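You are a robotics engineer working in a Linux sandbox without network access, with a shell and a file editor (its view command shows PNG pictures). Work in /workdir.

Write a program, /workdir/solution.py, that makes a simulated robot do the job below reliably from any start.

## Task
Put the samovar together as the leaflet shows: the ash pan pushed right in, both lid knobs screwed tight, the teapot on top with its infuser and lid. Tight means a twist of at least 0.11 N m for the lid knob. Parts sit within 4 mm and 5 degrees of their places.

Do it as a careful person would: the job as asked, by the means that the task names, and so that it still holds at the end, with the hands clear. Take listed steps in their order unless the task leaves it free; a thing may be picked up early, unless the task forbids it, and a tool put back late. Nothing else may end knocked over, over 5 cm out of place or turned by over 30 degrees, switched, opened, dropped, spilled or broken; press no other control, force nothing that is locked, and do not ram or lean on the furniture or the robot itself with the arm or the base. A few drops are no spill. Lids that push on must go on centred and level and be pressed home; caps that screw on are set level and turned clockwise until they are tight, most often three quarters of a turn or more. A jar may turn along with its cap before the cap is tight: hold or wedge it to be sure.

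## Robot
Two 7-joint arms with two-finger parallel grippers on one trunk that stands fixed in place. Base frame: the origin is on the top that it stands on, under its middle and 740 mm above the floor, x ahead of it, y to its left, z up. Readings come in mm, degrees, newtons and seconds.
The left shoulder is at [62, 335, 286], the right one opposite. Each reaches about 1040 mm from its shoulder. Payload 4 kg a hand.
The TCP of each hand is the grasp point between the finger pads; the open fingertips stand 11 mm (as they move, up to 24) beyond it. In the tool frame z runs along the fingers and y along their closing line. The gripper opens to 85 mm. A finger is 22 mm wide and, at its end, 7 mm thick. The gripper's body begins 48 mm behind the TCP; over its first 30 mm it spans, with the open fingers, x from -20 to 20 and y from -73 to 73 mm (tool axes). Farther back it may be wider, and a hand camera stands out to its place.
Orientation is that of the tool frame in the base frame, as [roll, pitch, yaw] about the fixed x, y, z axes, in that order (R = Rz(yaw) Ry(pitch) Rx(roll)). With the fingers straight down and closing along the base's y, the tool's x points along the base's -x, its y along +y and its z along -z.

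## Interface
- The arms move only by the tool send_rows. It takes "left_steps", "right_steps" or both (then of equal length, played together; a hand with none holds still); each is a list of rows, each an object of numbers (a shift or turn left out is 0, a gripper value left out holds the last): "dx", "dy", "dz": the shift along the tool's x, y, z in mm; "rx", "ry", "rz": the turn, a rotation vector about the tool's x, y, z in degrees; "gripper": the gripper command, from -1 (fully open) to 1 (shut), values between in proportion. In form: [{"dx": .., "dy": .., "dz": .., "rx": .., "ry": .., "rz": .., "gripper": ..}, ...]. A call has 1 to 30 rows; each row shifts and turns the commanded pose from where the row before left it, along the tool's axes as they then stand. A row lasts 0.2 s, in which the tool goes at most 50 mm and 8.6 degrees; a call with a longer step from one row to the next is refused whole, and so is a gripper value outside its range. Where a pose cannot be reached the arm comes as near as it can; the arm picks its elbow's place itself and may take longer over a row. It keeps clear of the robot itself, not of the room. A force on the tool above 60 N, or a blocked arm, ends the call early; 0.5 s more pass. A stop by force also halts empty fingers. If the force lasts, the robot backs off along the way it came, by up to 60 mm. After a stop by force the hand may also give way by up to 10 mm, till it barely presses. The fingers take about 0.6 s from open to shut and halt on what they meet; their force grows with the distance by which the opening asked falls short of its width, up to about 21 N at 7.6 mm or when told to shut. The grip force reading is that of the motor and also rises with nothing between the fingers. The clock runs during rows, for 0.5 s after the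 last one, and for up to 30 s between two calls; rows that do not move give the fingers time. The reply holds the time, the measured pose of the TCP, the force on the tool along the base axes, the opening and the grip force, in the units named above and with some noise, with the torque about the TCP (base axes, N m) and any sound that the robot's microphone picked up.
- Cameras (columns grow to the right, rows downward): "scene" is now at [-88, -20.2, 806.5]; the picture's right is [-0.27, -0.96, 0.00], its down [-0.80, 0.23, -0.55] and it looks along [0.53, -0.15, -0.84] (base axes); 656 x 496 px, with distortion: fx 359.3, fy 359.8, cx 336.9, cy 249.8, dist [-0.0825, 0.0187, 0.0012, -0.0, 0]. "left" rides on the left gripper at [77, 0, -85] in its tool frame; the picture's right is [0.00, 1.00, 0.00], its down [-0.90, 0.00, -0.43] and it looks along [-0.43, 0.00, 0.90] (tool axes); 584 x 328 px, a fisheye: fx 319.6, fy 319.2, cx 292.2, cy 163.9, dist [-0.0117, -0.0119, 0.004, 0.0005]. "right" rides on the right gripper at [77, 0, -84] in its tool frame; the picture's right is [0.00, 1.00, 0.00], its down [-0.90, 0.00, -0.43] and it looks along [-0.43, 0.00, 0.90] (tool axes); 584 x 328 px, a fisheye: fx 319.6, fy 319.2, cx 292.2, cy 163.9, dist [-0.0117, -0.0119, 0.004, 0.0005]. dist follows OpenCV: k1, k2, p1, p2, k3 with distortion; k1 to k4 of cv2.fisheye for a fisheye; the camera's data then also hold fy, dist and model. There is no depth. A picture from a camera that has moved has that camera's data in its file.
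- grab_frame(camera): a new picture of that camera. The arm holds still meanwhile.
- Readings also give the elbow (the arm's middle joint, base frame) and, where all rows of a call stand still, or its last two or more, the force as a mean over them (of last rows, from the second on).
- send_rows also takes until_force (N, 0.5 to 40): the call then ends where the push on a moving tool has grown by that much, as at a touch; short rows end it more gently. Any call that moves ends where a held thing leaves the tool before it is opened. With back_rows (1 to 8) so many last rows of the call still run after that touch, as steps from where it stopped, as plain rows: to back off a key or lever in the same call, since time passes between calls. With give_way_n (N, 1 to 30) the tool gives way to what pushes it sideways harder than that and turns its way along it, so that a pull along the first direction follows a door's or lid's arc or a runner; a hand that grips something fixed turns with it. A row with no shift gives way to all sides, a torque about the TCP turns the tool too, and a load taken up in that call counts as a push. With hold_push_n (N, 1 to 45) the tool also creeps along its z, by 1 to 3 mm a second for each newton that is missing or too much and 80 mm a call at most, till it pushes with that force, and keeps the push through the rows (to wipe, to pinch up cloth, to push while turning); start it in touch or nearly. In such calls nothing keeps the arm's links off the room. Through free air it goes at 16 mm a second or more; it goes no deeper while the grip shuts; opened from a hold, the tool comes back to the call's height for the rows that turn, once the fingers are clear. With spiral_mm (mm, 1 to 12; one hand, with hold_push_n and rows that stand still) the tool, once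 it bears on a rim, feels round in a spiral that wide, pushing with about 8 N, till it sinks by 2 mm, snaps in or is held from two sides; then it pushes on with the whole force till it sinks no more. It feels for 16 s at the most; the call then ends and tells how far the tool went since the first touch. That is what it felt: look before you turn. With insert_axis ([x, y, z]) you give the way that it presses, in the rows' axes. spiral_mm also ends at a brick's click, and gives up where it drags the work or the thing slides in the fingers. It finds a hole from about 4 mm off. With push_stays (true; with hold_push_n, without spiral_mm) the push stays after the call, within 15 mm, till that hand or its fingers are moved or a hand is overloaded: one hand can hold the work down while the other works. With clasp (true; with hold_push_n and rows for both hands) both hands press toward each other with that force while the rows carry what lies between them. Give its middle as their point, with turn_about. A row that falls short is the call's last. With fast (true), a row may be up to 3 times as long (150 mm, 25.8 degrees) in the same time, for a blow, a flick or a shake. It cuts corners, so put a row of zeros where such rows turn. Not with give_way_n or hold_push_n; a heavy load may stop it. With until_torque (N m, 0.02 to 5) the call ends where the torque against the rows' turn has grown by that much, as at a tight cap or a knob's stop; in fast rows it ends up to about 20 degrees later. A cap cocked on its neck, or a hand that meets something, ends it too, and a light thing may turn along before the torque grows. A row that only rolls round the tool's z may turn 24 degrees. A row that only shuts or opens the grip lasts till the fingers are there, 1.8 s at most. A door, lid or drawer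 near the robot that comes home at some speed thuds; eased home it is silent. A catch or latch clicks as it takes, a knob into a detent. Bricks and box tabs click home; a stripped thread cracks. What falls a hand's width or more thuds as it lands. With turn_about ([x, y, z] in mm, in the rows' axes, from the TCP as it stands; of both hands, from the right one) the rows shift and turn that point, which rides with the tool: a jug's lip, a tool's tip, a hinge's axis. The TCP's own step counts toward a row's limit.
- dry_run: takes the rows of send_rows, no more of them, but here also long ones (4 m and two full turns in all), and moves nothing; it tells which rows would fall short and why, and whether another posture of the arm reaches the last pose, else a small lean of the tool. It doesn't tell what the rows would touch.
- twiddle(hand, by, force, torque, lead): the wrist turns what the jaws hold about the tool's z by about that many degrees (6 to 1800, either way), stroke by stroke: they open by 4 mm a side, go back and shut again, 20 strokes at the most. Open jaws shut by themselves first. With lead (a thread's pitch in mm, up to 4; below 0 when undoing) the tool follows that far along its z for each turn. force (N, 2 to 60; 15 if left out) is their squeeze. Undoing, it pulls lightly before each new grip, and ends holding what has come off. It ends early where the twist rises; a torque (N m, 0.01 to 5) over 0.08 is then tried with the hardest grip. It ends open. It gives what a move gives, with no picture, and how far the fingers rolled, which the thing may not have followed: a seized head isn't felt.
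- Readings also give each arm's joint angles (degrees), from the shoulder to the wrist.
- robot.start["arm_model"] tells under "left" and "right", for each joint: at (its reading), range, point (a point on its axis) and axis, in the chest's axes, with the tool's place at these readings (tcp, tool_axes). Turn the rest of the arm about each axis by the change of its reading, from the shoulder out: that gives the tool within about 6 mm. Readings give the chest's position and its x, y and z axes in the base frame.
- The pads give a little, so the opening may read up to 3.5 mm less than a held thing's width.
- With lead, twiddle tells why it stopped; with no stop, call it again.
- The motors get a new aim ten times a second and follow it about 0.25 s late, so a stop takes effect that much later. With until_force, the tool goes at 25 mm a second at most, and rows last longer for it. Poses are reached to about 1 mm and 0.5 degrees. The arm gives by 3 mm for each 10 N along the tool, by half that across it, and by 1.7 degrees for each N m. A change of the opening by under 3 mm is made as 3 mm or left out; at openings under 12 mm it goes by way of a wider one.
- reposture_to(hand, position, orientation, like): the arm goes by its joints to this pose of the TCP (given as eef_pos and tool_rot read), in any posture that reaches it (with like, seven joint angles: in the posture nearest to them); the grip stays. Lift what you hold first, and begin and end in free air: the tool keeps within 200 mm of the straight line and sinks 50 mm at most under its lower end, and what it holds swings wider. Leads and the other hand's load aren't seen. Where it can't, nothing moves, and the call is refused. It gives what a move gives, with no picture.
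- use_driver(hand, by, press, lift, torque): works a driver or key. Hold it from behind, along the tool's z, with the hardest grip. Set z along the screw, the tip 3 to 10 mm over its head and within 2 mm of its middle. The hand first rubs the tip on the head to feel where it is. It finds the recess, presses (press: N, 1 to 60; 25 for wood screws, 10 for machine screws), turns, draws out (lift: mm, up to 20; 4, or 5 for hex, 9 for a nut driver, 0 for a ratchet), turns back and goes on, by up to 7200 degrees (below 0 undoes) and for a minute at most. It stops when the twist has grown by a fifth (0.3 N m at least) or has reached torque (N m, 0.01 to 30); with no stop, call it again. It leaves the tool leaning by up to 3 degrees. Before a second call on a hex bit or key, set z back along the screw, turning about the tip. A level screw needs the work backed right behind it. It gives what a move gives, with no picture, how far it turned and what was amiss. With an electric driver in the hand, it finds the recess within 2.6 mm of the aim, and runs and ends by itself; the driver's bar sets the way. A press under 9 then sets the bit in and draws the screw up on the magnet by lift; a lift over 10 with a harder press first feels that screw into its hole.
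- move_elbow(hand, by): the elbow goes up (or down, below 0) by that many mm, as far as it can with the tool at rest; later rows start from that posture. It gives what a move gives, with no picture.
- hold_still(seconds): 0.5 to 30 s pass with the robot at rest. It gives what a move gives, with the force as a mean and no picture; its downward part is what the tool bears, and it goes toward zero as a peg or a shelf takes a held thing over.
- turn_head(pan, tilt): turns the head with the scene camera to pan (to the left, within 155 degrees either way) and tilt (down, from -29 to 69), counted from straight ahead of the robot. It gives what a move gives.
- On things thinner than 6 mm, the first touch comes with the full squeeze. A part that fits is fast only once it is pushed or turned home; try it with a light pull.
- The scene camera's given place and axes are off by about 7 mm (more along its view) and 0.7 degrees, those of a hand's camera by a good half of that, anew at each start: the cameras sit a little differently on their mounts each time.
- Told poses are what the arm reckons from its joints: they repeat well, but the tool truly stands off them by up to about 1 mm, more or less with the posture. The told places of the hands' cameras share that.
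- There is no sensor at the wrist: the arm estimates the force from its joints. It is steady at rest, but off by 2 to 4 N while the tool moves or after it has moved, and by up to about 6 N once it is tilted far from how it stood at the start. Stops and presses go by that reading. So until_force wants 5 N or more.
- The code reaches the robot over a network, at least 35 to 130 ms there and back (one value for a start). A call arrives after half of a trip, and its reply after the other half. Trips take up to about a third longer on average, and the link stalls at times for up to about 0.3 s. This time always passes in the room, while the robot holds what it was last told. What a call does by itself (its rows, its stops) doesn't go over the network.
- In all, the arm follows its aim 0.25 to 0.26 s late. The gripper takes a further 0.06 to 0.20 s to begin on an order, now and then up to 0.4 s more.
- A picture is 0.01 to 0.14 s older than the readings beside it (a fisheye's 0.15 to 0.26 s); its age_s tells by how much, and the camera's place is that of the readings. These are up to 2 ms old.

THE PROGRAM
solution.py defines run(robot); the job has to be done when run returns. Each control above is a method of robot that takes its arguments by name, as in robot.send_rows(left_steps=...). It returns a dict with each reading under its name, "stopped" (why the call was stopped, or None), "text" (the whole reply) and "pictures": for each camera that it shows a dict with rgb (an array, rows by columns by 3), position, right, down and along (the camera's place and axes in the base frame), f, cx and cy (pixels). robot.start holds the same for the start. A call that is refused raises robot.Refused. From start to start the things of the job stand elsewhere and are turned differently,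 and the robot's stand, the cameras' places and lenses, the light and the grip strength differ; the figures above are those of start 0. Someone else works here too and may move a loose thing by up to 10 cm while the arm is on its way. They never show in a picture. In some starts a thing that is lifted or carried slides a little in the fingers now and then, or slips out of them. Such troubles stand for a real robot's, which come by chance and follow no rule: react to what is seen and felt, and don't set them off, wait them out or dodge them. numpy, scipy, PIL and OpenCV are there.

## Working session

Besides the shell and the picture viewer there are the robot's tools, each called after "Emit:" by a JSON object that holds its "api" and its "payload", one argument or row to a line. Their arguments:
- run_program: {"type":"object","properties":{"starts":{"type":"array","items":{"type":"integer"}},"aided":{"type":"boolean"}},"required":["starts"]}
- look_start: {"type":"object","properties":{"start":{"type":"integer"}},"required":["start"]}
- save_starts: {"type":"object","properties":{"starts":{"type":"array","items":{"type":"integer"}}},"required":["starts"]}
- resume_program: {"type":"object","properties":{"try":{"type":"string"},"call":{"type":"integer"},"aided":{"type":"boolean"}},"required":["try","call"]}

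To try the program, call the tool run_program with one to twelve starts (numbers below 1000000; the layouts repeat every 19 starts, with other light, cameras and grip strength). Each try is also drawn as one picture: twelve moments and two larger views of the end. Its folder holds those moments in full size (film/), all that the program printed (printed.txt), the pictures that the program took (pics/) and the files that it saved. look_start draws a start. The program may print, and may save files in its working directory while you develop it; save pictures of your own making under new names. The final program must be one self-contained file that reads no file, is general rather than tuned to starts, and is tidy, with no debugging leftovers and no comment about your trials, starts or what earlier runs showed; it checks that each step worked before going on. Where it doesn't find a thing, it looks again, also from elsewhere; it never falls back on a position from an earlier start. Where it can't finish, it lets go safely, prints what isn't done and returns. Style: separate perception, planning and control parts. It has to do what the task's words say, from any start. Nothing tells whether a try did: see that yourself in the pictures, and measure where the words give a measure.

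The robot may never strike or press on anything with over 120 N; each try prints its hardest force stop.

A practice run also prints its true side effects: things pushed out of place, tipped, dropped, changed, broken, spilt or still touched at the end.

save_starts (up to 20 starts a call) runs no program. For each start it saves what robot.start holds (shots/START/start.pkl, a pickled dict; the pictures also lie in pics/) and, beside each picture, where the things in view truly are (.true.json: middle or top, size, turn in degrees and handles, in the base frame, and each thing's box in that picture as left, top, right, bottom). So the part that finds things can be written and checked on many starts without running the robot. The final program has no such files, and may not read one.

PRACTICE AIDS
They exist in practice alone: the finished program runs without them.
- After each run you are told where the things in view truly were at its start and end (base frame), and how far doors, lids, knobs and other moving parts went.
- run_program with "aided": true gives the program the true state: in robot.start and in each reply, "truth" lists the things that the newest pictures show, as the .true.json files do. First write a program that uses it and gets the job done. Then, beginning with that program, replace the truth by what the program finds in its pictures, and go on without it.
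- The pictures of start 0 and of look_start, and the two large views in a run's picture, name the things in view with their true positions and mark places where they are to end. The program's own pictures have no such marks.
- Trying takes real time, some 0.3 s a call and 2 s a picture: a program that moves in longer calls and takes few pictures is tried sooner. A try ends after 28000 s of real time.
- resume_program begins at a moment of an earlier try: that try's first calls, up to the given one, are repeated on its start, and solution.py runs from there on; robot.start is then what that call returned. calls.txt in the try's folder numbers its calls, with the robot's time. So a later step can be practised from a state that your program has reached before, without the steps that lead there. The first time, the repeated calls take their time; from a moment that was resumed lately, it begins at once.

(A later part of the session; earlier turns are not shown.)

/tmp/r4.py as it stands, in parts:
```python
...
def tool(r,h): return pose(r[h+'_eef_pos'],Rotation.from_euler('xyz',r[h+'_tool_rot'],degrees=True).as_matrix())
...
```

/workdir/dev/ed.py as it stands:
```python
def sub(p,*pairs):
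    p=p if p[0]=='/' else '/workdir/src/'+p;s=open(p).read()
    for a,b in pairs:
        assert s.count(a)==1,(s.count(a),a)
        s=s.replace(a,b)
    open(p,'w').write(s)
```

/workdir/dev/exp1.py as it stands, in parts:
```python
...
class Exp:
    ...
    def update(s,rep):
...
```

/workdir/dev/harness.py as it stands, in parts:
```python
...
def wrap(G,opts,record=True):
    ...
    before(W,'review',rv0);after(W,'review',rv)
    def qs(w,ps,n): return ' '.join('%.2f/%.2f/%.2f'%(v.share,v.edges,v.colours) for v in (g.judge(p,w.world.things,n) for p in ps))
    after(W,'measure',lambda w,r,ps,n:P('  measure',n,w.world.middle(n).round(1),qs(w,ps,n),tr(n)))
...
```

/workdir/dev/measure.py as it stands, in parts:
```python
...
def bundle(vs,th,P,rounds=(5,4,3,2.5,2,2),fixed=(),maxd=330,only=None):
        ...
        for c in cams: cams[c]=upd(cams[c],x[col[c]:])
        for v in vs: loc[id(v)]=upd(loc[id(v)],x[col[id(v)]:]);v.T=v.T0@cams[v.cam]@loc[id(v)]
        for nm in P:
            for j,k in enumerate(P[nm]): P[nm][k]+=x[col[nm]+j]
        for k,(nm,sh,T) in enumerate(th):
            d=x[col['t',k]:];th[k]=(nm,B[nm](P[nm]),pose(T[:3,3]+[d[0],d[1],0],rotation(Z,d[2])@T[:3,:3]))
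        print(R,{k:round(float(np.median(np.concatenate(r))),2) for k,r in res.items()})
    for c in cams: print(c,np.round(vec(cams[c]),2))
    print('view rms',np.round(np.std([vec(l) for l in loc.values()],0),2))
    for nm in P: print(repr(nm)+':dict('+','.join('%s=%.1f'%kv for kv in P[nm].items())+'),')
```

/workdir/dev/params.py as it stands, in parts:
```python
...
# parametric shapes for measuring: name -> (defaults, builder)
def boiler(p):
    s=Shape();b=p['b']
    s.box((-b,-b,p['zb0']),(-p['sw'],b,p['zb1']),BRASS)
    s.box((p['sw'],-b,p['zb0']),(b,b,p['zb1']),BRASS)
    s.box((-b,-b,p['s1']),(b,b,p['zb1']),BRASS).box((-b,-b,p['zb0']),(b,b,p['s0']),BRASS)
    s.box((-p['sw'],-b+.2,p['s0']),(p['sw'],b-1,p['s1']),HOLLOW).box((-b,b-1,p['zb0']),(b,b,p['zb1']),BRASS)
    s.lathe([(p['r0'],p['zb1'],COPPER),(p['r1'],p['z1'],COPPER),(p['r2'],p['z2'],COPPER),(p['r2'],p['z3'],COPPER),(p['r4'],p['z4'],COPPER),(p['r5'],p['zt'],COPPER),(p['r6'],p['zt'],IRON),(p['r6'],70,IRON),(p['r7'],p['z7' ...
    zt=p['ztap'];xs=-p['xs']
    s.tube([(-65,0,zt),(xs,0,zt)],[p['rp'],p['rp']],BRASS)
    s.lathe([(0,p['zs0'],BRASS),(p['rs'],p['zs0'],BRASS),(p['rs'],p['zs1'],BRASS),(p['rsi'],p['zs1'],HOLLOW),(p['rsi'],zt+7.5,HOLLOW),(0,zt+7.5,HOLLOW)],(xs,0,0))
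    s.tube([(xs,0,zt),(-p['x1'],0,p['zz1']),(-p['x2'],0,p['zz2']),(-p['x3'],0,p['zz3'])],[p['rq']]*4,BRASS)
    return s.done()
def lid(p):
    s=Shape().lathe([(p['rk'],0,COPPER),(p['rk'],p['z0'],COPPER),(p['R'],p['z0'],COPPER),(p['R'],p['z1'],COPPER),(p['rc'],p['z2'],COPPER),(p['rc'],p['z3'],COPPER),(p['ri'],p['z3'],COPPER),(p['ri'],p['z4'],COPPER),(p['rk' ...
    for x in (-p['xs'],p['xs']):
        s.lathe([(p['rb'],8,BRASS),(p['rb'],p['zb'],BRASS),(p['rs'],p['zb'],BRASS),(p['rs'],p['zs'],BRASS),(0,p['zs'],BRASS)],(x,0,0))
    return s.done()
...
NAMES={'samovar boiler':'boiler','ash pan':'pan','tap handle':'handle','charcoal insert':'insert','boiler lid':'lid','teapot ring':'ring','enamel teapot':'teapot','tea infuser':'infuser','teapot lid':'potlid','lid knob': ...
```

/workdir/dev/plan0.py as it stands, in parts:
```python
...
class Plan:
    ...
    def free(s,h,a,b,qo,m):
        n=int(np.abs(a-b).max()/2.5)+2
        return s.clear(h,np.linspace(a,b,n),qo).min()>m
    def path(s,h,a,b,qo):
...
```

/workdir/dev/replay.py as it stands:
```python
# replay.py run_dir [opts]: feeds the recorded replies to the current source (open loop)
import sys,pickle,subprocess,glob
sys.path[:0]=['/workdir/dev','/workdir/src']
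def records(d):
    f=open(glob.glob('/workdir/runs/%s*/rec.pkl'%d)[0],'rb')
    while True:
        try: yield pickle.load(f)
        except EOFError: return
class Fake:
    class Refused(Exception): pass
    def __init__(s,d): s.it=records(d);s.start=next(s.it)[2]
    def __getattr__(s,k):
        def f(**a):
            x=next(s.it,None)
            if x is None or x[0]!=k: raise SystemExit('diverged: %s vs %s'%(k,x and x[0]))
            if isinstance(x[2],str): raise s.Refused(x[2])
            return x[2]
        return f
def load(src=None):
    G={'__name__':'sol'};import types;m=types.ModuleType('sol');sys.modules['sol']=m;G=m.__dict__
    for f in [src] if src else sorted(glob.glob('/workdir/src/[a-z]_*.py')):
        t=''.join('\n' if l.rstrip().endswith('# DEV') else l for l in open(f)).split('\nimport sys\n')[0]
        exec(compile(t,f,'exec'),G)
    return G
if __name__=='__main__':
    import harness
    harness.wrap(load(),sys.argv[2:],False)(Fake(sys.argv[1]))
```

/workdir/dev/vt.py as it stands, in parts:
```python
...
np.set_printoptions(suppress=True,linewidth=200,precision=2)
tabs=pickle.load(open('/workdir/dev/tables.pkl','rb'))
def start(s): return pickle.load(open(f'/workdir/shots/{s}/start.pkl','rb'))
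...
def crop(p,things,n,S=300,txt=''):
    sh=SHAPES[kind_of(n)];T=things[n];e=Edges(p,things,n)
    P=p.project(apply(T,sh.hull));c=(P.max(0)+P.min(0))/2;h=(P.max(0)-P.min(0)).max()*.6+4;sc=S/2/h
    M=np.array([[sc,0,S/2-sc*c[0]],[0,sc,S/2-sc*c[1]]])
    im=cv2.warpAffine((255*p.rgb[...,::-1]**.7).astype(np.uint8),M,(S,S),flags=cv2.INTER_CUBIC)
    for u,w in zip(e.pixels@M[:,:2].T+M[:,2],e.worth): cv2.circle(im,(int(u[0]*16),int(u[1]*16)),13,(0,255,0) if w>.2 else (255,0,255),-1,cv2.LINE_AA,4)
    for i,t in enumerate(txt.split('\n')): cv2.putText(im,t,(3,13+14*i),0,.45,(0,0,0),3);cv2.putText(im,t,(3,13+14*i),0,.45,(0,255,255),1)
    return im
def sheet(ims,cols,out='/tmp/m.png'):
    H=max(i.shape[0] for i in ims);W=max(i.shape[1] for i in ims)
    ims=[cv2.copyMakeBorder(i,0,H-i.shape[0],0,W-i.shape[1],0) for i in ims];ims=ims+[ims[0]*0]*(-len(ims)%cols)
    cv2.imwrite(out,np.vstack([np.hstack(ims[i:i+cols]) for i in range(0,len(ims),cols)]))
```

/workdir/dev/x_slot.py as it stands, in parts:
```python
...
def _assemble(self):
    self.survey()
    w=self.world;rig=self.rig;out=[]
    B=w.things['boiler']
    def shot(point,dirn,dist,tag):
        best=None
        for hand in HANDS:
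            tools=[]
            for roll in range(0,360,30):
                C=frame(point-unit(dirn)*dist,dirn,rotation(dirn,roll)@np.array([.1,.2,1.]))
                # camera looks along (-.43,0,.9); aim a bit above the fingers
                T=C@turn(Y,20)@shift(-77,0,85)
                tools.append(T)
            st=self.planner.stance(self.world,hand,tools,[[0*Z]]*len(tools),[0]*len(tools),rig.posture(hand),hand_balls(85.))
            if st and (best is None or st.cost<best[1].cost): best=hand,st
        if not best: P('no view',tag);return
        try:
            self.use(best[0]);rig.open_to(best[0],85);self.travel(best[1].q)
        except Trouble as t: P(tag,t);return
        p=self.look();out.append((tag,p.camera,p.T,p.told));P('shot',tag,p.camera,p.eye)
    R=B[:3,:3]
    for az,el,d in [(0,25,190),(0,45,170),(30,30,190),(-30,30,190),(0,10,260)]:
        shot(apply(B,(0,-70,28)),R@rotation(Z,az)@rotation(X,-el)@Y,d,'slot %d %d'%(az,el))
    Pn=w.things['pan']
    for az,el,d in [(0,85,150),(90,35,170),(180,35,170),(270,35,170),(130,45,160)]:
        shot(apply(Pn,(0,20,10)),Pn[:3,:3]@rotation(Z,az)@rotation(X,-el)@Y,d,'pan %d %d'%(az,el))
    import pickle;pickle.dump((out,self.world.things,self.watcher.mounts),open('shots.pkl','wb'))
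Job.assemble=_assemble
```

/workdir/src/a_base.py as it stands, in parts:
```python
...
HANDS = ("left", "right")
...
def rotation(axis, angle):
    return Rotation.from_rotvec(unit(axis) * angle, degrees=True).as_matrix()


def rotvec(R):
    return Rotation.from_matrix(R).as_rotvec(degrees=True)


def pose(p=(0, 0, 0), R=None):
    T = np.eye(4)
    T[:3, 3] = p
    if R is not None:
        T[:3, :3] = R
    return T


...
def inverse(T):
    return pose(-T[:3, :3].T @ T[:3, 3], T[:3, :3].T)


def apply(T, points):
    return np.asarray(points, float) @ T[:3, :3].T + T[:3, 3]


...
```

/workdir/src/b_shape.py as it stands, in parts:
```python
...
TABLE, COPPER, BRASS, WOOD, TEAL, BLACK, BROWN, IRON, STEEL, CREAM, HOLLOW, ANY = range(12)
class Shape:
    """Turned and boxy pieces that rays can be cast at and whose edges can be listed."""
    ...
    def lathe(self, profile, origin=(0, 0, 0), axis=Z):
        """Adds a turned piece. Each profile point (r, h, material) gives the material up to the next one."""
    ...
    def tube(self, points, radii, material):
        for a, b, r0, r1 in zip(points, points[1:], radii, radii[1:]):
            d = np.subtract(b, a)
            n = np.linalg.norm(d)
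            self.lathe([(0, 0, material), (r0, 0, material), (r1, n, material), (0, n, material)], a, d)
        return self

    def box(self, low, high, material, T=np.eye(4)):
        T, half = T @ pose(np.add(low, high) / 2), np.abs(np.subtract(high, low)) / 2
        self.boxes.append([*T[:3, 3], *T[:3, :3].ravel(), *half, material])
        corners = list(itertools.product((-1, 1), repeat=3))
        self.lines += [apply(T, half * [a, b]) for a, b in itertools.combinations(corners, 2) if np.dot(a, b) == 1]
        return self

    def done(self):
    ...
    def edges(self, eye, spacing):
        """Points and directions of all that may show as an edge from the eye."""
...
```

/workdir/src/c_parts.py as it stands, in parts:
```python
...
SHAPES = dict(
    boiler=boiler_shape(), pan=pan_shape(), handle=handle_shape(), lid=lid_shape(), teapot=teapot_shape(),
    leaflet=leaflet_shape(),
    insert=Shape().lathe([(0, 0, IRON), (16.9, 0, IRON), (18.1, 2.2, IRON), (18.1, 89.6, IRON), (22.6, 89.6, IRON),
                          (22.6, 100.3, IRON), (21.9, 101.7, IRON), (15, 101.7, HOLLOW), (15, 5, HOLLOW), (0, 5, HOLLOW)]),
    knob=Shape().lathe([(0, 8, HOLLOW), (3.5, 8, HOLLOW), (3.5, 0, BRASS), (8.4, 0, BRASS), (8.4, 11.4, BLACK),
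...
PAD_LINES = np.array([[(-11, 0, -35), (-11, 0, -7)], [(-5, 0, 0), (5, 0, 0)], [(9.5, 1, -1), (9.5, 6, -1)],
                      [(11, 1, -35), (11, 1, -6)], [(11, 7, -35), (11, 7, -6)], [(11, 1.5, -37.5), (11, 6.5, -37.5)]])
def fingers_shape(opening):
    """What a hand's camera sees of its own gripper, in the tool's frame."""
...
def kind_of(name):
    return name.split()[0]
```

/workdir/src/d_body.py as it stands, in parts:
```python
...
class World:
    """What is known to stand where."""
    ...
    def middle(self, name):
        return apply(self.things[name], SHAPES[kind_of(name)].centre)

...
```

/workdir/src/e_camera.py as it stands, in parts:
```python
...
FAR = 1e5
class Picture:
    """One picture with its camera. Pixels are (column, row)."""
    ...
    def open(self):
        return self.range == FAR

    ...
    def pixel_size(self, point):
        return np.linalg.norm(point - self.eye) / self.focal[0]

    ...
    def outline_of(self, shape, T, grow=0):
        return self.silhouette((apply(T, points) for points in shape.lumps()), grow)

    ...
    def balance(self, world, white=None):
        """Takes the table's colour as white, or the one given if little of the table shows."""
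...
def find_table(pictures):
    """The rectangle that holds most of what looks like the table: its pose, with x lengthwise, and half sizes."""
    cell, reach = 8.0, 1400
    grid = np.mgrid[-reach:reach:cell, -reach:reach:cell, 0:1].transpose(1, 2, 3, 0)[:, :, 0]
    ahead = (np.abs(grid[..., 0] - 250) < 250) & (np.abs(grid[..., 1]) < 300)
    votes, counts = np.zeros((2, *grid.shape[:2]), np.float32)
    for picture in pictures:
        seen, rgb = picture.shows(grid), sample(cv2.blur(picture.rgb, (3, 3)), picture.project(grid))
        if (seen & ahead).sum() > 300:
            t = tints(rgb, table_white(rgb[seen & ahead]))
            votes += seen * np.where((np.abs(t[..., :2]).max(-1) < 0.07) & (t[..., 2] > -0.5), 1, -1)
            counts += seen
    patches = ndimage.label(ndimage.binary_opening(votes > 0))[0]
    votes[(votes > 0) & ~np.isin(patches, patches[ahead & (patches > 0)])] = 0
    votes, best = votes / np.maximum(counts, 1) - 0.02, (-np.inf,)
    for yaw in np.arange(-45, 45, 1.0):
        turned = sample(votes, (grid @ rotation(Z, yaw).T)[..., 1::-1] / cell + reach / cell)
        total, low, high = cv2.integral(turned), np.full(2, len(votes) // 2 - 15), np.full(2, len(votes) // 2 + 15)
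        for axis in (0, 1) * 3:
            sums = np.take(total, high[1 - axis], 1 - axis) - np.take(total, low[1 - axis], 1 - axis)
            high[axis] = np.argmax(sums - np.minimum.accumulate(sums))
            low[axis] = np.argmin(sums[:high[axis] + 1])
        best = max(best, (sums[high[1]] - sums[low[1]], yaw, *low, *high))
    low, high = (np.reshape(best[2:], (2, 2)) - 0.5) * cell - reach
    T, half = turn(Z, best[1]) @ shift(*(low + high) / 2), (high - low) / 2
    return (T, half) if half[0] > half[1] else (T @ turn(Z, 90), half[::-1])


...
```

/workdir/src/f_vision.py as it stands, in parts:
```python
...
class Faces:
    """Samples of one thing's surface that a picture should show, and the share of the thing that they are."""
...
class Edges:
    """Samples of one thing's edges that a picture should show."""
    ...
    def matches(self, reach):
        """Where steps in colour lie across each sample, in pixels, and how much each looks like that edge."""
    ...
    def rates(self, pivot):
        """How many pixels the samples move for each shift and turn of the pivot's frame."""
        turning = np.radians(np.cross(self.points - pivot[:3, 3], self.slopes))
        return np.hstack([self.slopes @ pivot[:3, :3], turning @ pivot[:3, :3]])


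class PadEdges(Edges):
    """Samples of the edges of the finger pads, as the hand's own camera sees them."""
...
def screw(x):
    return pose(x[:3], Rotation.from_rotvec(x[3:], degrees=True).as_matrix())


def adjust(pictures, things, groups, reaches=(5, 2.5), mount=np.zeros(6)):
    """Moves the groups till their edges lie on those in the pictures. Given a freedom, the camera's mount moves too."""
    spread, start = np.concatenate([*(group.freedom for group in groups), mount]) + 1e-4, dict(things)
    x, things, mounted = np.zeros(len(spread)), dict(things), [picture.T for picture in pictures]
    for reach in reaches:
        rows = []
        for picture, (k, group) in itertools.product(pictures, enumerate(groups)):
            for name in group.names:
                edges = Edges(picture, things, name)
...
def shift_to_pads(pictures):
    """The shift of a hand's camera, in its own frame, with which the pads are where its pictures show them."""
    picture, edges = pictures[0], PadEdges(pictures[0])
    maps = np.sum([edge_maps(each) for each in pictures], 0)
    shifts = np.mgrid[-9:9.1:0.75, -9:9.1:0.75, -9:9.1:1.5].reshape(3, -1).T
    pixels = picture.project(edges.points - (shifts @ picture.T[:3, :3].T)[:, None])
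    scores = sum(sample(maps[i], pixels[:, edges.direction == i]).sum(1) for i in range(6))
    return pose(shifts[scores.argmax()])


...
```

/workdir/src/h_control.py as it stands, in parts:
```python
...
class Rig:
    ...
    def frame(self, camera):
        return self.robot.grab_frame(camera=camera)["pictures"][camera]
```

```bash
cd /workdir && PYTHONPATH=dev python3 - <<'E'
from ed import sub
sub('f_vision.py',('-9:9.1:0.75, -9:9.1:0.75, -9:9.1:1.5]','-10:10.1:0.8, -10:10.1:0.8, -15:15.1:1.5]'))
s=open('dev/params.py').read()
a=s.index('def boiler(p)');b=s.index('def lid(p)')
s=s[:a]+'''def boiler(p):
    s=Shape();b=p['b']
    s.box((-b,-b,p['zb0']),(-p['sw'],b,p['zb1']),BRASS)
    s.box((p['sw'],-b,p['zb0']),(b,b,p['zb1']),BRASS)
    s.box((-b,-b,p['s1']),(b,b,p['zb1']),BRASS).box((-b,-b,p['zb0']),(b,b,p['s0']),BRASS)
    s.box((-p['sw'],-b+.2,p['s0']),(p['sw'],b-1,p['s1']),HOLLOW).box((-b,b-1,p['zb0']),(b,b,p['zb1']),BRASS)
    for sg in (1,-1):
        for i in range(3): s.lathe([(p['rd'],0,BLACK),(0,0,BLACK)],(sg*(p['xd']+i*p['dd']),-b-.1,p['zd']),Y)
    s.lathe([(p['r0'],p['zb1'],COPPER),(p['r1'],p['z1'],COPPER),(p['r2'],p['z2'],COPPER),(p['r2'],p['z3'],COPPER),(p['r4'],p['z4'],COPPER),(p['r5'],p['zt'],COPPER),(p['r6'],p['zt'],IRON),(p['r6'],70,IRON),(p['r7'],p['z7'],STEEL),(p['rc'],p['z7'],IRON),(p['rc'],180,STEEL),(p['rci'],180,HOLLOW),(p['rci'],60,HOLLOW),(0,60,HOLLOW)])
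    zt=p['ztap'];xs=-p['xs']
    s.tube([(-65,0,zt),(xs,0,zt)],[p['rp'],p['rp']],BRASS)
    s.lathe([(0,p['zs0'],BRASS),(p['rs'],p['zs0'],BRASS),(p['rs'],p['zs1'],BRASS),(p['rsi'],p['zs1'],HOLLOW),(p['rsi'],zt+7.5,HOLLOW),(0,zt+7.5,HOLLOW)],(xs,0,0))
    s.tube([(xs,0,zt),(-p['x1'],0,p['zz1']),(-p['x2'],0,p['zz2']),(-p['x3'],0,p['zz3'])],[p['rq']]*4,BRASS)
    return s.done()
'''+s[b:]
s+='''
import pickle
P.update(pickle.load(open('/workdir/dev/fit17.pkl','rb'))[0])
P['boiler'].update(zb0=8,zb1=45,s0=12,s1=37,sw=23,rd=4.5,xd=34.5,dd=12,zd=24.5)
'''
open('dev/params.py','w').write(s)
E
cat > dev/bundle.py <<'E'
# bundle adjustment of mounts, views, things, shape params and pad lines, with the src edge code
import sys;sys.path[:0]=['/workdir/dev','/workdir/src']
from vt import *
import params,f_vision,glob,json,rect
from replay import records
from scipy.spatial import cKDTree
P,B=params.P,params.B
CAM={h:pose(p,rotation(Y,-25.48)@rotation(Z,90)) for h,p in (('left',(76.6,0,-84.88)),('right',(76.4,0,-84.37)))}
PAD=dict(y1=0.,z2=0.,z3=0.,y4=0.,y5=0.,z6=0.,tilt=0.)
PAD0=PAD_LINES.copy()
def padlines(p):
    L=PAD0.copy();L[0,:,1]+=p['y1'];L[1,:,2]+=p['z2'];L[2,:,2]+=p['z3'];L[3,:,1]+=p['y4'];L[4,:,1]+=p['y5'];L[5,:,2]+=p['z6']
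    L[...,1]+=np.radians(p['tilt'])*(L[...,2]+19);return L
def vec(T): return np.r_[T[:3,3],rotvec(T[:3,:3])]
def mk(cam,data,op,key,scene,tag=''):
    p=Picture(cam,data);p.tool=p.tool0=p.told@inverse(CAM[cam]);p.opening=op;p.key=key;p.scene=scene;p.tag=tag;p.loc=np.zeros(6);p.pads=op>80;return p
class Scene:
    def __init__(s,start,things=None):
        s.w=World(table=tabs[start]);s.free={}
        for n,T in (things or {}).items(): s.w.things[n]=T
def truth_things(L,skip=('leaflet',)):
    th={}
    for t in L:
        k=params.NAMES[t['name']]
        if k in skip: continue
        n=k if k!='knob' else 'knob %d'%(1+('knob 1' in th))
        if k=='knob' and t['tilt']>5: continue
        R=rotation(Z,t['yaw']);T=pose(np.array(t['centre'])-R@SHAPES[k].centre,R)
        if T[2,3]<2: T[2,3]=0
        th[n]=T
    return th
def prepare(vs):
    M={}
    for v in vs: v.balance(v.scene.w)
    for key in {v.key for v in vs}:
        L=[v for v in vs if v.key==key and v.pads][:6];M[key]=shift_to_pads(L) if L else np.eye(4)
    return M
def remask(vs,M):
    for v in vs:
        v.T=v.told@M[v.key];v.range[3:-3,3:-3]=FAR;v.range[v.outline_of(fingers_shape(v.opening),v.tool,3)]=0
def bundle(vs,M,rounds,fixed=(),maxd=400,loc=(.35,.06),shape_sig=1.5,pad_sig=.5):
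    P0={n:dict(p) for n,p in P.items()};col={};n=0
    def slot(k,m):
        nonlocal n
        col[k]=np.arange(n,n+m);n+=m
    for k in M: slot(k,6)
    for v in vs: slot(id(v),6)
    scenes=list({id(v.scene):v.scene for v in vs}.values())
    for s in scenes:
        for nm in s.w.things: slot((id(s),nm),6)
    for k in P: slot(k,len(P[k]))
    slot('pad',len(PAD))
    for R in rounds:
        for k in P: SHAPES[k]=B[k](P[k])
        pert={k:[B[k](dict(P[k],**{j:P[k][j]+1e-4})) for j in P[k]] for k in P} if shape_sig else {}
        blocks=[]
        for v in vs:
            v.tool=v.tool0@screw(v.loc);v.T=v.tool@CAM[v.camera]@M[v.key];th=v.scene.w.things
            for nm,T in th.items():
                k=kind_of(nm)
                if k not in P or np.linalg.norm(v.scene.w.middle(nm)-v.eye)>maxd+(100 if k=='boiler' else 0) or nm in getattr(v,'skip',()): continue
                e=Edges(v,th,nm,2.5)
                if len(e.points)<15: continue
                Js=np.zeros((len(e.points),len(P[k])))
                if shape_sig:
                    eye=apply(inverse(T),v.eye);sp=2.5*v.pixel_size(apply(T,SHAPES[k].centre));base=SHAPES[k].edges(eye,sp)[0]
                    idx=cKDTree(base).query(apply(inverse(T),e.points))[1]
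                    for j,s2 in enumerate(pert[k]):
                        Q=s2.edges(eye,sp)[0]
                        if Q.shape==base.shape:
                            dd=(Q[idx]-base[idx])/1e-4
                            if np.abs(dd).max()<30: Js[:,j]=np.sum(dd@T[:3,:3].T*e.slopes,1)
                blocks.append((k,v,np.r_[col[v.key],col[id(v)],col[id(v.scene),nm],col[k]],np.c_[-e.rates(v.T),-e.rates(v.tool),e.rates(T),Js],*e.matches(R),e.worth))
            if v.pads:
                f_vision.PAD_LINES=padlines(PAD);e=PadEdges(v);Js=[]
                for j in PAD:
                    f_vision.PAD_LINES=padlines(dict(PAD,**{j:PAD[j]+1e-3}));Js.append(np.sum((PadEdges(v).points-e.points)*e.slopes,1)/1e-3)
                f_vision.PAD_LINES=padlines(PAD)
                blocks.append(('pad',v,np.r_[col[v.key],col['pad']],np.c_[-e.rates(v.T),np.array(Js).T],*e.matches(min(R,3)),e.worth))
        H0=np.zeros(n);g0=np.zeros(n)
        def prior(k,x,sig): H0[col[k]]+=1/np.array(sig,float)**2;g0[col[k]]-=x/np.array(sig,float)**2
        for k in M: prior(k,vec(M[k]),[2.5,2.5,4.5,.4,.4,.4])
        for v in vs: prior(id(v),v.loc,[loc[0]]*3+[loc[1]]*3)
        for s in scenes:
            for nm in s.w.things: prior((id(s),nm),np.zeros(6),np.array(s.free.get(nm,(2,2,0,0,0,2)))+1e-4)
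        for k in P: prior(k,np.array([P[k][j]-P0[k][j] for j in P[k]]),[1e-3 if (k,j) in fixed or not shape_sig else shape_sig for j in P[k]])
        prior('pad',np.array(list(PAD.values()))*(pad_sig>0),[1e-3 if ('pad',j) in fixed or not pad_sig else pad_sig for j in PAD])
        x=np.zeros(n)
        for width in np.geomspace(R*.7,.6,6):
            H=np.diag(H0);g=g0.copy();res={}
            for k,v,c,J,off,st,w in blocks:
                d=off-(J@x[c])[:,None];o=st*np.exp(-.5*(d/width)**2);o*=(w/(o.sum(1)+.15))[:,None]
                H[np.ix_(c,c)]+=J.T@(J*o.sum(1)[:,None]);g[c]+=J.T@np.sum(o*off,1);res.setdefault(k,[]).append([(o*d*d).sum(),o.sum(),w.sum()])
            x=np.linalg.solve(H,g)
        for k in M: M[k]=M[k]@screw(x[col[k]])
        for v in vs: v.loc=v.loc+x[col[id(v)]];v.tool=v.tool0@screw(v.loc);v.T=v.tool@CAM[v.camera]@M[v.key]
        for s in scenes:
            for nm in s.w.things: s.w.things[nm]=s.w.things[nm]@screw(x[col[id(s),nm]])
        for k in P:
            for j,d in zip(P[k],x[col[k]]): P[k][j]+=d
        for j,d in zip(PAD,x[col['pad']]): PAD[j]+=d
        print(R,{k:'%.2f/%.2f'%(np.sqrt(np.sum(r,0)[0]/np.sum(r,0)[1]),np.sum(r,0)[1]/np.sum(r,0)[2]) for k,r in res.items()},flush=True)
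    for k in P: SHAPES[k]=B[k](P[k])
    f_vision.PAD_LINES=padlines(PAD)
    for k in sorted(M): print(k,vec(M[k]))
    print('view rms',np.std([v.loc for v in vs],0),'pad',{k:round(float(v),2) for k,v in PAD.items()})
def report():
    for nm in P: print(repr(nm)+':dict('+','.join('%s=%.1f'%kv for kv in P[nm].items())+'),')
def from_pics(run,st,last=999):
    L=json.load(open(f'/workdir/shots/{st}/pics/000_scene.true.json'))['things']
    for t in L:
        if t['centre'][:2]==[423,-8]: t['centre'][:2]=[415,60];t['yaw']=32
    sc=Scene(st,truth_things(L));vs=[]
    for f in sorted(glob.glob(f'/workdir/runs/{run}*/pics/*.png'))[3:]:
        cam=f[:-4].split('_')[-1]
        if cam in HANDS and int(f.split('/')[-1][:3])<last: vs.append(mk(cam,rect.load(f),85.15,(run,cam),sc,f.split('/')[-1][:3]))
    return vs
def from_rec(run,st,last=9999):
    vs=[]
    for i,(k,a,r) in enumerate(records(run)):
        if i==0: sc=Scene(st,truth_things(json.load(open(f'/workdir/shots/{st}/pics/000_scene.true.json'))['things']))
        if i>last: break
        if isinstance(r,str): continue
        if k!='grab_frame': rd=r
        elif a['camera'] in HANDS: c=a['camera'];vs.append(mk(c,r['pictures'][c],rd[c+'_opening'],(run,c),sc,str(i)))
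    return vs
E
cat > dev/fit2.py <<'E'
from bundle import *
for k in P: SHAPES[k]=B[k](P[k])
vs=from_rec('012',4)+from_rec('011',4,28)+from_pics('006',17)+from_pics('007',9,80)
M=prepare(vs);remask(vs,M);print({k:vec(m)[:3] for k,m in M.items()})
bundle(vs,M,(6,4),shape_sig=0,pad_sig=.3)
remask(vs,M)
bundle(vs,M,(4,3,3,2,2),fixed={('pan','t'),('knob','ri'),('lid','rs'),('teapot','z1'),('teapot','ri'),('pan','z0')})
report()
for s in {id(v.scene):v.scene for v in vs}.values(): print({n:np.round(s.w.middle(n),1).tolist() for n in s.w.things})
pickle.dump((P,PAD,M,[(v.key,v.tag,v.T,v.loc,v.scene.w.things) for v in vs]),open('/workdir/dev/fit2.pkl','wb'))
E
cd dev && time python3 fit2.py
```

```text
{('012', 'right'): array([-0.4,  1.2,  1.5]), ('006', 'right'): array([-1.2, -0.4, -1.5]), ('007', 'right'): array([ 3.6, -0.4, -3. ]), ('012', 'left'): array([-2.8,  2. , -1.5]), ('006', 'left'): array([ 1.2, -0.4,  3. ]), ('011', 'left'): array([-2.8,  2. , -1.5]), ('011', 'right'): array([-0.4,  1.2,  1.5]), ('007', 'left'): array([2., 2., 9.])}
6 {'boiler': '0.66/0.59', 'pad': '0.15/0.83', 'infuser': '0.55/0.66', 'handle': '0.52/0.64', 'block': '0.48/0.68', 'pan': '0.56/0.60', 'insert': '0.34/0.78', 'ring': '0.47/0.69', 'lid': '0.42/0.67', 'potlid': '0.31/0.77', 'teapot': '0.62/0.40'}
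4 {'boiler': '0.65/0.60', 'pad': '0.15/0.83', 'infuser': '0.54/0.66', 'handle': '0.51/0.64', 'block': '0.47/0.69', 'pan': '0.55/0.61', 'insert': '0.34/0.79', 'ring': '0.47/0.69', 'lid': '0.42/0.67', 'potlid': '0.35/0.78', 'teapot': '0.62/0.44'}
('006', 'left') [ 1.36 -0.89  2.4  -0.34 -0.11 -0.27]
('006', 'right') [-0.46 -0.87 -1.49 -0.18 -0.25  0.11]
('007', 'left') [-0.25  1.4   7.42 -0.46  1.05 -0.28]
('007', 'right') [ 3.44 -1.12 -3.15 -0.19 -0.02 -0.6 ]
('011', 'left') [-2.87  2.22 -2.6   0.05  0.13 -0.04]
('011', 'right') [-0.43  1.38  0.61 -0.09  0.2  -0.04]
('012', 'left') [-2.64  2.26 -2.56  0.09  0.01 -0.04]
('012', 'right') [-0.71  1.67  0.56  0.09  0.32 -0.08]
view rms [0.68 0.58 0.68 0.11 0.09 0.11] pad {'y1': 0.12, 'z2': -0.13, 'z3': -0.14, 'y4': 0.8, 'y5': -0.25, 'z6': -0.07, 'tilt': 0.11}
4 {'boiler': '0.42/0.69', 'pad': '0.14/0.83', 'infuser': '0.61/0.68', 'handle': '0.48/0.67', 'block': '0.45/0.70', 'pan': '0.44/0.66', 'insert': '0.29/0.80', 'ring': '0.40/0.72', 'lid': '0.42/0.67', 'potlid': '0.31/0.79', 'teapot': '0.57/0.47'}
3 {'boiler': '0.45/0.71', 'pad': '0.14/0.83', 'infuser': '0.54/0.69', 'block': '0.46/0.69', 'handle': '0.47/0.66', 'pan': '0.43/0.66', 'insert': '0.29/0.80', 'ring': '0.39/0.72', 'lid': '0.41/0.67', 'potlid': '0.30/0.79', 'teapot': '0.55/0.47'}
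3 {'boiler': '0.46/0.71', 'pad': '0.14/0.83', 'infuser': '0.50/0.70', 'block': '0.46/0.69', 'handle': '0.47/0.66', 'pan': '0.43/0.66', 'insert': '0.29/0.80', 'ring': '0.40/0.72', 'lid': '0.41/0.67', 'potlid': '0.28/0.79', 'teapot': '0.53/0.50'}
2 {'boiler': '0.42/0.72', 'pad': '0.14/0.83', 'infuser': '0.49/0.70', 'block': '0.45/0.69', 'handle': '0.47/0.67', 'pan': '0.42/0.66', 'insert': '0.28/0.80', 'ring': '0.39/0.72', 'lid': '0.39/0.67', 'potlid': '0.27/0.80', 'teapot': '0.49/0.54'}
2 {'boiler': '0.42/0.72', 'pad': '0.14/0.83', 'infuser': '0.49/0.70', 'block': '0.45/0.69', 'handle': '0.47/0.67', 'pan': '0.42/0.66', 'insert': '0.27/0.80', 'ring': '0.39/0.72', 'lid': '0.39/0.67', 'potlid': '0.26/0.80', 'teapot': '0.51/0.57'}
('006', 'left') [ 1.16 -1.14  2.75 -0.46 -0.03 -0.31]
('006', 'right') [-0.53 -1.07 -1.14 -0.27 -0.21  0.11]
('007', 'left') [ 1.11  2.34  7.58  0.2   0.42 -0.1 ]
('007', 'right') [ 3.77 -1.26 -2.78 -0.23 -0.16 -0.54]
('011', 'left') [-2.91  1.96 -2.2  -0.05  0.15 -0.04]
('011', 'right') [-0.91  1.31  1.   -0.08  0.37 -0.18]
('012', 'left') [-2.69  1.97 -2.15 -0.04  0.04 -0.04]
('012', 'right') [-1.02  1.43  0.97 -0.01  0.43 -0.17]
view rms [0.35 0.36 0.42 0.06 0.04 0.05] pad {'y1': 0.08, 'z2': 0.13, 'z3': 0.02, 'y4': 0.75, 'y5': -0.31, 'z6': 0.19, 'tilt': 0.06}
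'boiler':dict(b=69.7,zb0=10.5,zb1=45.7,sw=23.1,s0=14.6,s1=38.7,r0=52.9,r1=66.1,z1=54.5,r2=72.6,z2=72.9,z3=138.9,r4=72.9,z4=141.2,r5=67.9,zt=160.1,r6=67.9,r7=56.1,z7=54.8,rc=22.3,rci=20.1,ztap=72.1,xs=120.0,rp=6.9,zs0=59.8,rs=10.7,zs1=86.0,rsi=6.1,x1=146.4,zz1=71.7,x2=150.1,zz2=66.6,x3=152.0,zz3=50.3,rq=4.9,rd=4.8,xd=34.1,dd=11.9,zd=25.7),
'lid':dict(rk=64.5,z0=5.9,R=72.2,z1=8.8,rc=27.7,z2=15.4,z3=29.8,ri=24.1,z4=14.3,xs=55.2,rb=7.0,zb=19.9,rs=2.7,zs=31.4),
'insert':dict(r0=16.5,r=18.1,z0=2.9,z1=90.0,R=22.5,z2=100.4,R2=21.2,H=102.0,ri=15.0),
'ring':dict(ri0=24.4,R=28.8,H=31.8,ri=25.1),
'infuser':dict(r0=17.1,r=21.0,z0=6.0,z1=39.3,R=25.7,H=50.6,ri=19.0),
'potlid':dict(r0=10.1,z0=7.7,R=26.0,z1=7.8,r2=17.3,z2=12.1,rk=7.4,z3=14.0,z4=27.3,rt=5.0,H=30.3),
'teapot':dict(rf=22.8,zf=5.4,r0=31.8,r1=36.4,z1=17.0,r2=41.5,z2=23.5,r3=39.4,z3=40.9,r4=35.8,z4=47.5,r5=30.1,z5=55.6,rn=25.9,z6=59.8,H=72.0,ri=22.0,sx0=39.3,sz0=25.1,sx1=55.5,sz1=32.2,sx2=60.5,sz2=54.4,sx3=70.1,sz3=61.6,sr0=5.0,sr=5.0,hx0=27.1,hz0=48.8,hx1=55.6,hz1=52.3,hx2=64.5,hz2=47.5,hx3=67.4,hz3=35.6,hx4=61.7,hz4=23.3,hx5=35.0,hz5=20.6,hr=4.1),
'knob':dict(ri=3.5,rb=8.4,z0=11.4,r0=8.4,R=10.8,z1=14.6,z2=28.4,rt=8.1,H=32.8),
'handle':dict(r0=4.1,r=4.8,z0=2.0,z1=19.8,R=8.1,z2=22.7,t=3.6,w=14.6,z3=25.9,H=46.0),
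'pan':dict(w=22.1,t=3.0,L=57.2,H=20.3,z0=0.3,pw=29.0,pt=1.8,pz0=-0.7,pH=27.8,hw=6.7,hl=41.4,h0=8.4,h1=21.7,nw=19.4,L2=62.5,n0=1.6,n1=19.1),
'block':dict(H=14.9,R=9.8,ri=5.6,x=56.1),
{'mast': [-48.6, 0.0, 363.4], 'head': [-110.0, 0.0, 800.0], 'boiler': [325.7, 201.8, 95.2], 'pan': [580.5, 89.4, 13.6], 'handle': [218.9, -15.9, 23.0], 'insert': [514.2, -49.6, 51.0], 'lid': [138.0, -122.0, 15.7], 'ring': [714.0, 192.4, 15.9], 'teapot': [638.1, 442.0, 36.0], 'infuser': [503.4, 314.8, 25.3], 'potlid': [812.0, 306.0, 15.2], 'block': [348.2, -13.7, 15.0]}
{'mast': [-48.6, 0.0, 363.4], 'head': [-110.0, 0.0, 800.0], 'boiler': [325.5, 202.1, 95.2], 'pan': [579.8, 89.1, 13.6], 'handle': [220.0, -15.0, 23.0], 'insert': [514.2, -50.1, 51.0], 'lid': [138.0, -122.0, 15.7], 'ring': [713.9, 191.9, 15.9], 'teapot': [638.1, 442.0, 36.0], 'infuser': [503.2, 315.3, 25.3], 'potlid': [812.0, 306.0, 15.2], 'block': [348.9, -15.0, 15.0]}
{'mast': [-48.6, 0.0, 363.4], 'head': [-110.0, 0.0, 800.0], 'boiler': [360.0, 243.2, 95.2], 'pan': [582.7, 160.2, 13.6], 'handle': [220.0, -175.4, 23.0], 'insert': [146.8, 195.8, 51.0], 'lid': [163.5, -67.6, 15.7], 'ring': [462.3, 84.4, 15.9], 'teapot': [610.1, 511.8, 36.0], 'infuser': [684.7, 305.6, 25.3], 'potlid': [778.5, 510.0, 15.2], 'block': [334.8, -99.5, 15.0]}
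{'mast': [-48.6, 0.0, 363.4], 'head': [-110.0, 0.0, 800.0], 'boiler': [305.3, 41.9, 95.2], 'pan': [541.4, 54.1, 13.6], 'handle': [230.0, -86.0, 23.0], 'insert': [412.8, -109.6, 51.0], 'lid': [73.5, -160.7, 15.7], 'ring': [518.3, 260.2, 15.9], 'teapot': [724.4, 272.0, 36.0], 'infuser': [695.6, 69.7, 25.3], 'potlid': [826.1, 177.3, 15.2], 'block': [337.4, -213.2, 15.0]}
real	1m21.542s
user	1m20.907s
sys	0m2.984s
```

```bash
cd /workdir/dev && cat > /tmp/r5.py <<'E'
import sys;sys.path[:0]=['/workdir/dev','/workdir/src']
from bundle import *
P2,PAD2,M,L=pickle.load(open('/workdir/dev/fit2.pkl','rb'))
P.update(P2)
for k in P: SHAPES[k]=B[k](P[k])
for t in json.load(open('/workdir/shots/18/pics/000_scene.true.json'))['things']:
    k=params.NAMES[t['name']];print(k,t['size'],np.ptp(SHAPES[k].hull,axis=0),{a:b for a,b in t.items() if a not in('name','centre','size','yaw','box','tilt')})
vs=from_rec('012',4)+from_rec('011',4,28)+from_pics('006',17)+from_pics('007',9,80)
for v,(key,tag,T,loc,th) in zip(vs,L): v.T=T;v.scene.w.things=th;v.tool=v.tool0@screw(loc);v.balance(v.scene.w);v.range[v.outline_of(fingers_shape(v.opening),v.tool,3)]=0
def best(nm,n):
    c=[(np.linalg.norm(v.scene.w.middle(nm)-v.eye)+300*(1-Faces(v,v.scene.w.things,nm).share),i) for i,v in enumerate(vs) if nm in v.scene.w.things]
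    return [crop(vs[i],vs[i].scene.w.things,nm,450,'%s %s'%(vs[i].key,vs[i].tag)) for d,i in sorted(c)[:n]]
sheet(best('teapot',4)+best('potlid',4)+best('handle',4),4)
sheet(best('boiler',8)+best('pan',4),4,'/tmp/m2.png')
E
python3 /tmp/r5.py
```

```text
boiler [229.0, 144.0, 180.0] [229.62 145.77 169.52] {'foot_top_z': [0.0, 180.0]}
pan [58.0, 105.0, 28.0] [ 58.   103.95  28.51] {'foot_top_z': [0.0, 28.0]}
handle [16.0, 30.0, 47.0] [15.58 29.15 45.99] {'foot_top_z': [0.0, 47.0]}
insert [45.0, 45.0, 102.0] [ 44.78  44.75 102.01] {'foot_top_z': [0.0, 102.0]}
lid [144.0, 144.0, 32.0] [144.34 144.34  31.35] {'foot_top_z': [0.0, 32.0]}
ring [58.0, 58.0, 32.0] [57.62 57.12 31.78] {'foot_top_z': [0.0, 32.0]}
teapot [146.0, 80.0, 72.0] [144.36  83.04  72.02] {'foot_top_z': [0.0, 72.0]}
infuser [52.0, 52.0, 51.0] [51.36 51.36 50.62] {'foot_top_z': [0.0, 51.0]}
potlid [52.0, 52.0, 31.0] [51.92 51.92 30.34] {'foot_top_z': [0.0, 31.0]}
knob [22.0, 22.0, 33.0] [20.79 20.79 32.82] {'foot_top_z': [0.0, 22.0]}
knob [22.0, 22.0, 33.0] [20.79 20.79 32.82] {'foot_top_z': [16.0, 49.0]}
leaflet [420.0, 193.0, 265.0] [444.   211.61 281.28] {'foot_top_z': [0.0, 265.0]}
block [160.0, 44.0, 30.0] [160.  44.  30.] {'foot_top_z': [0.0, 30.0]}
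```

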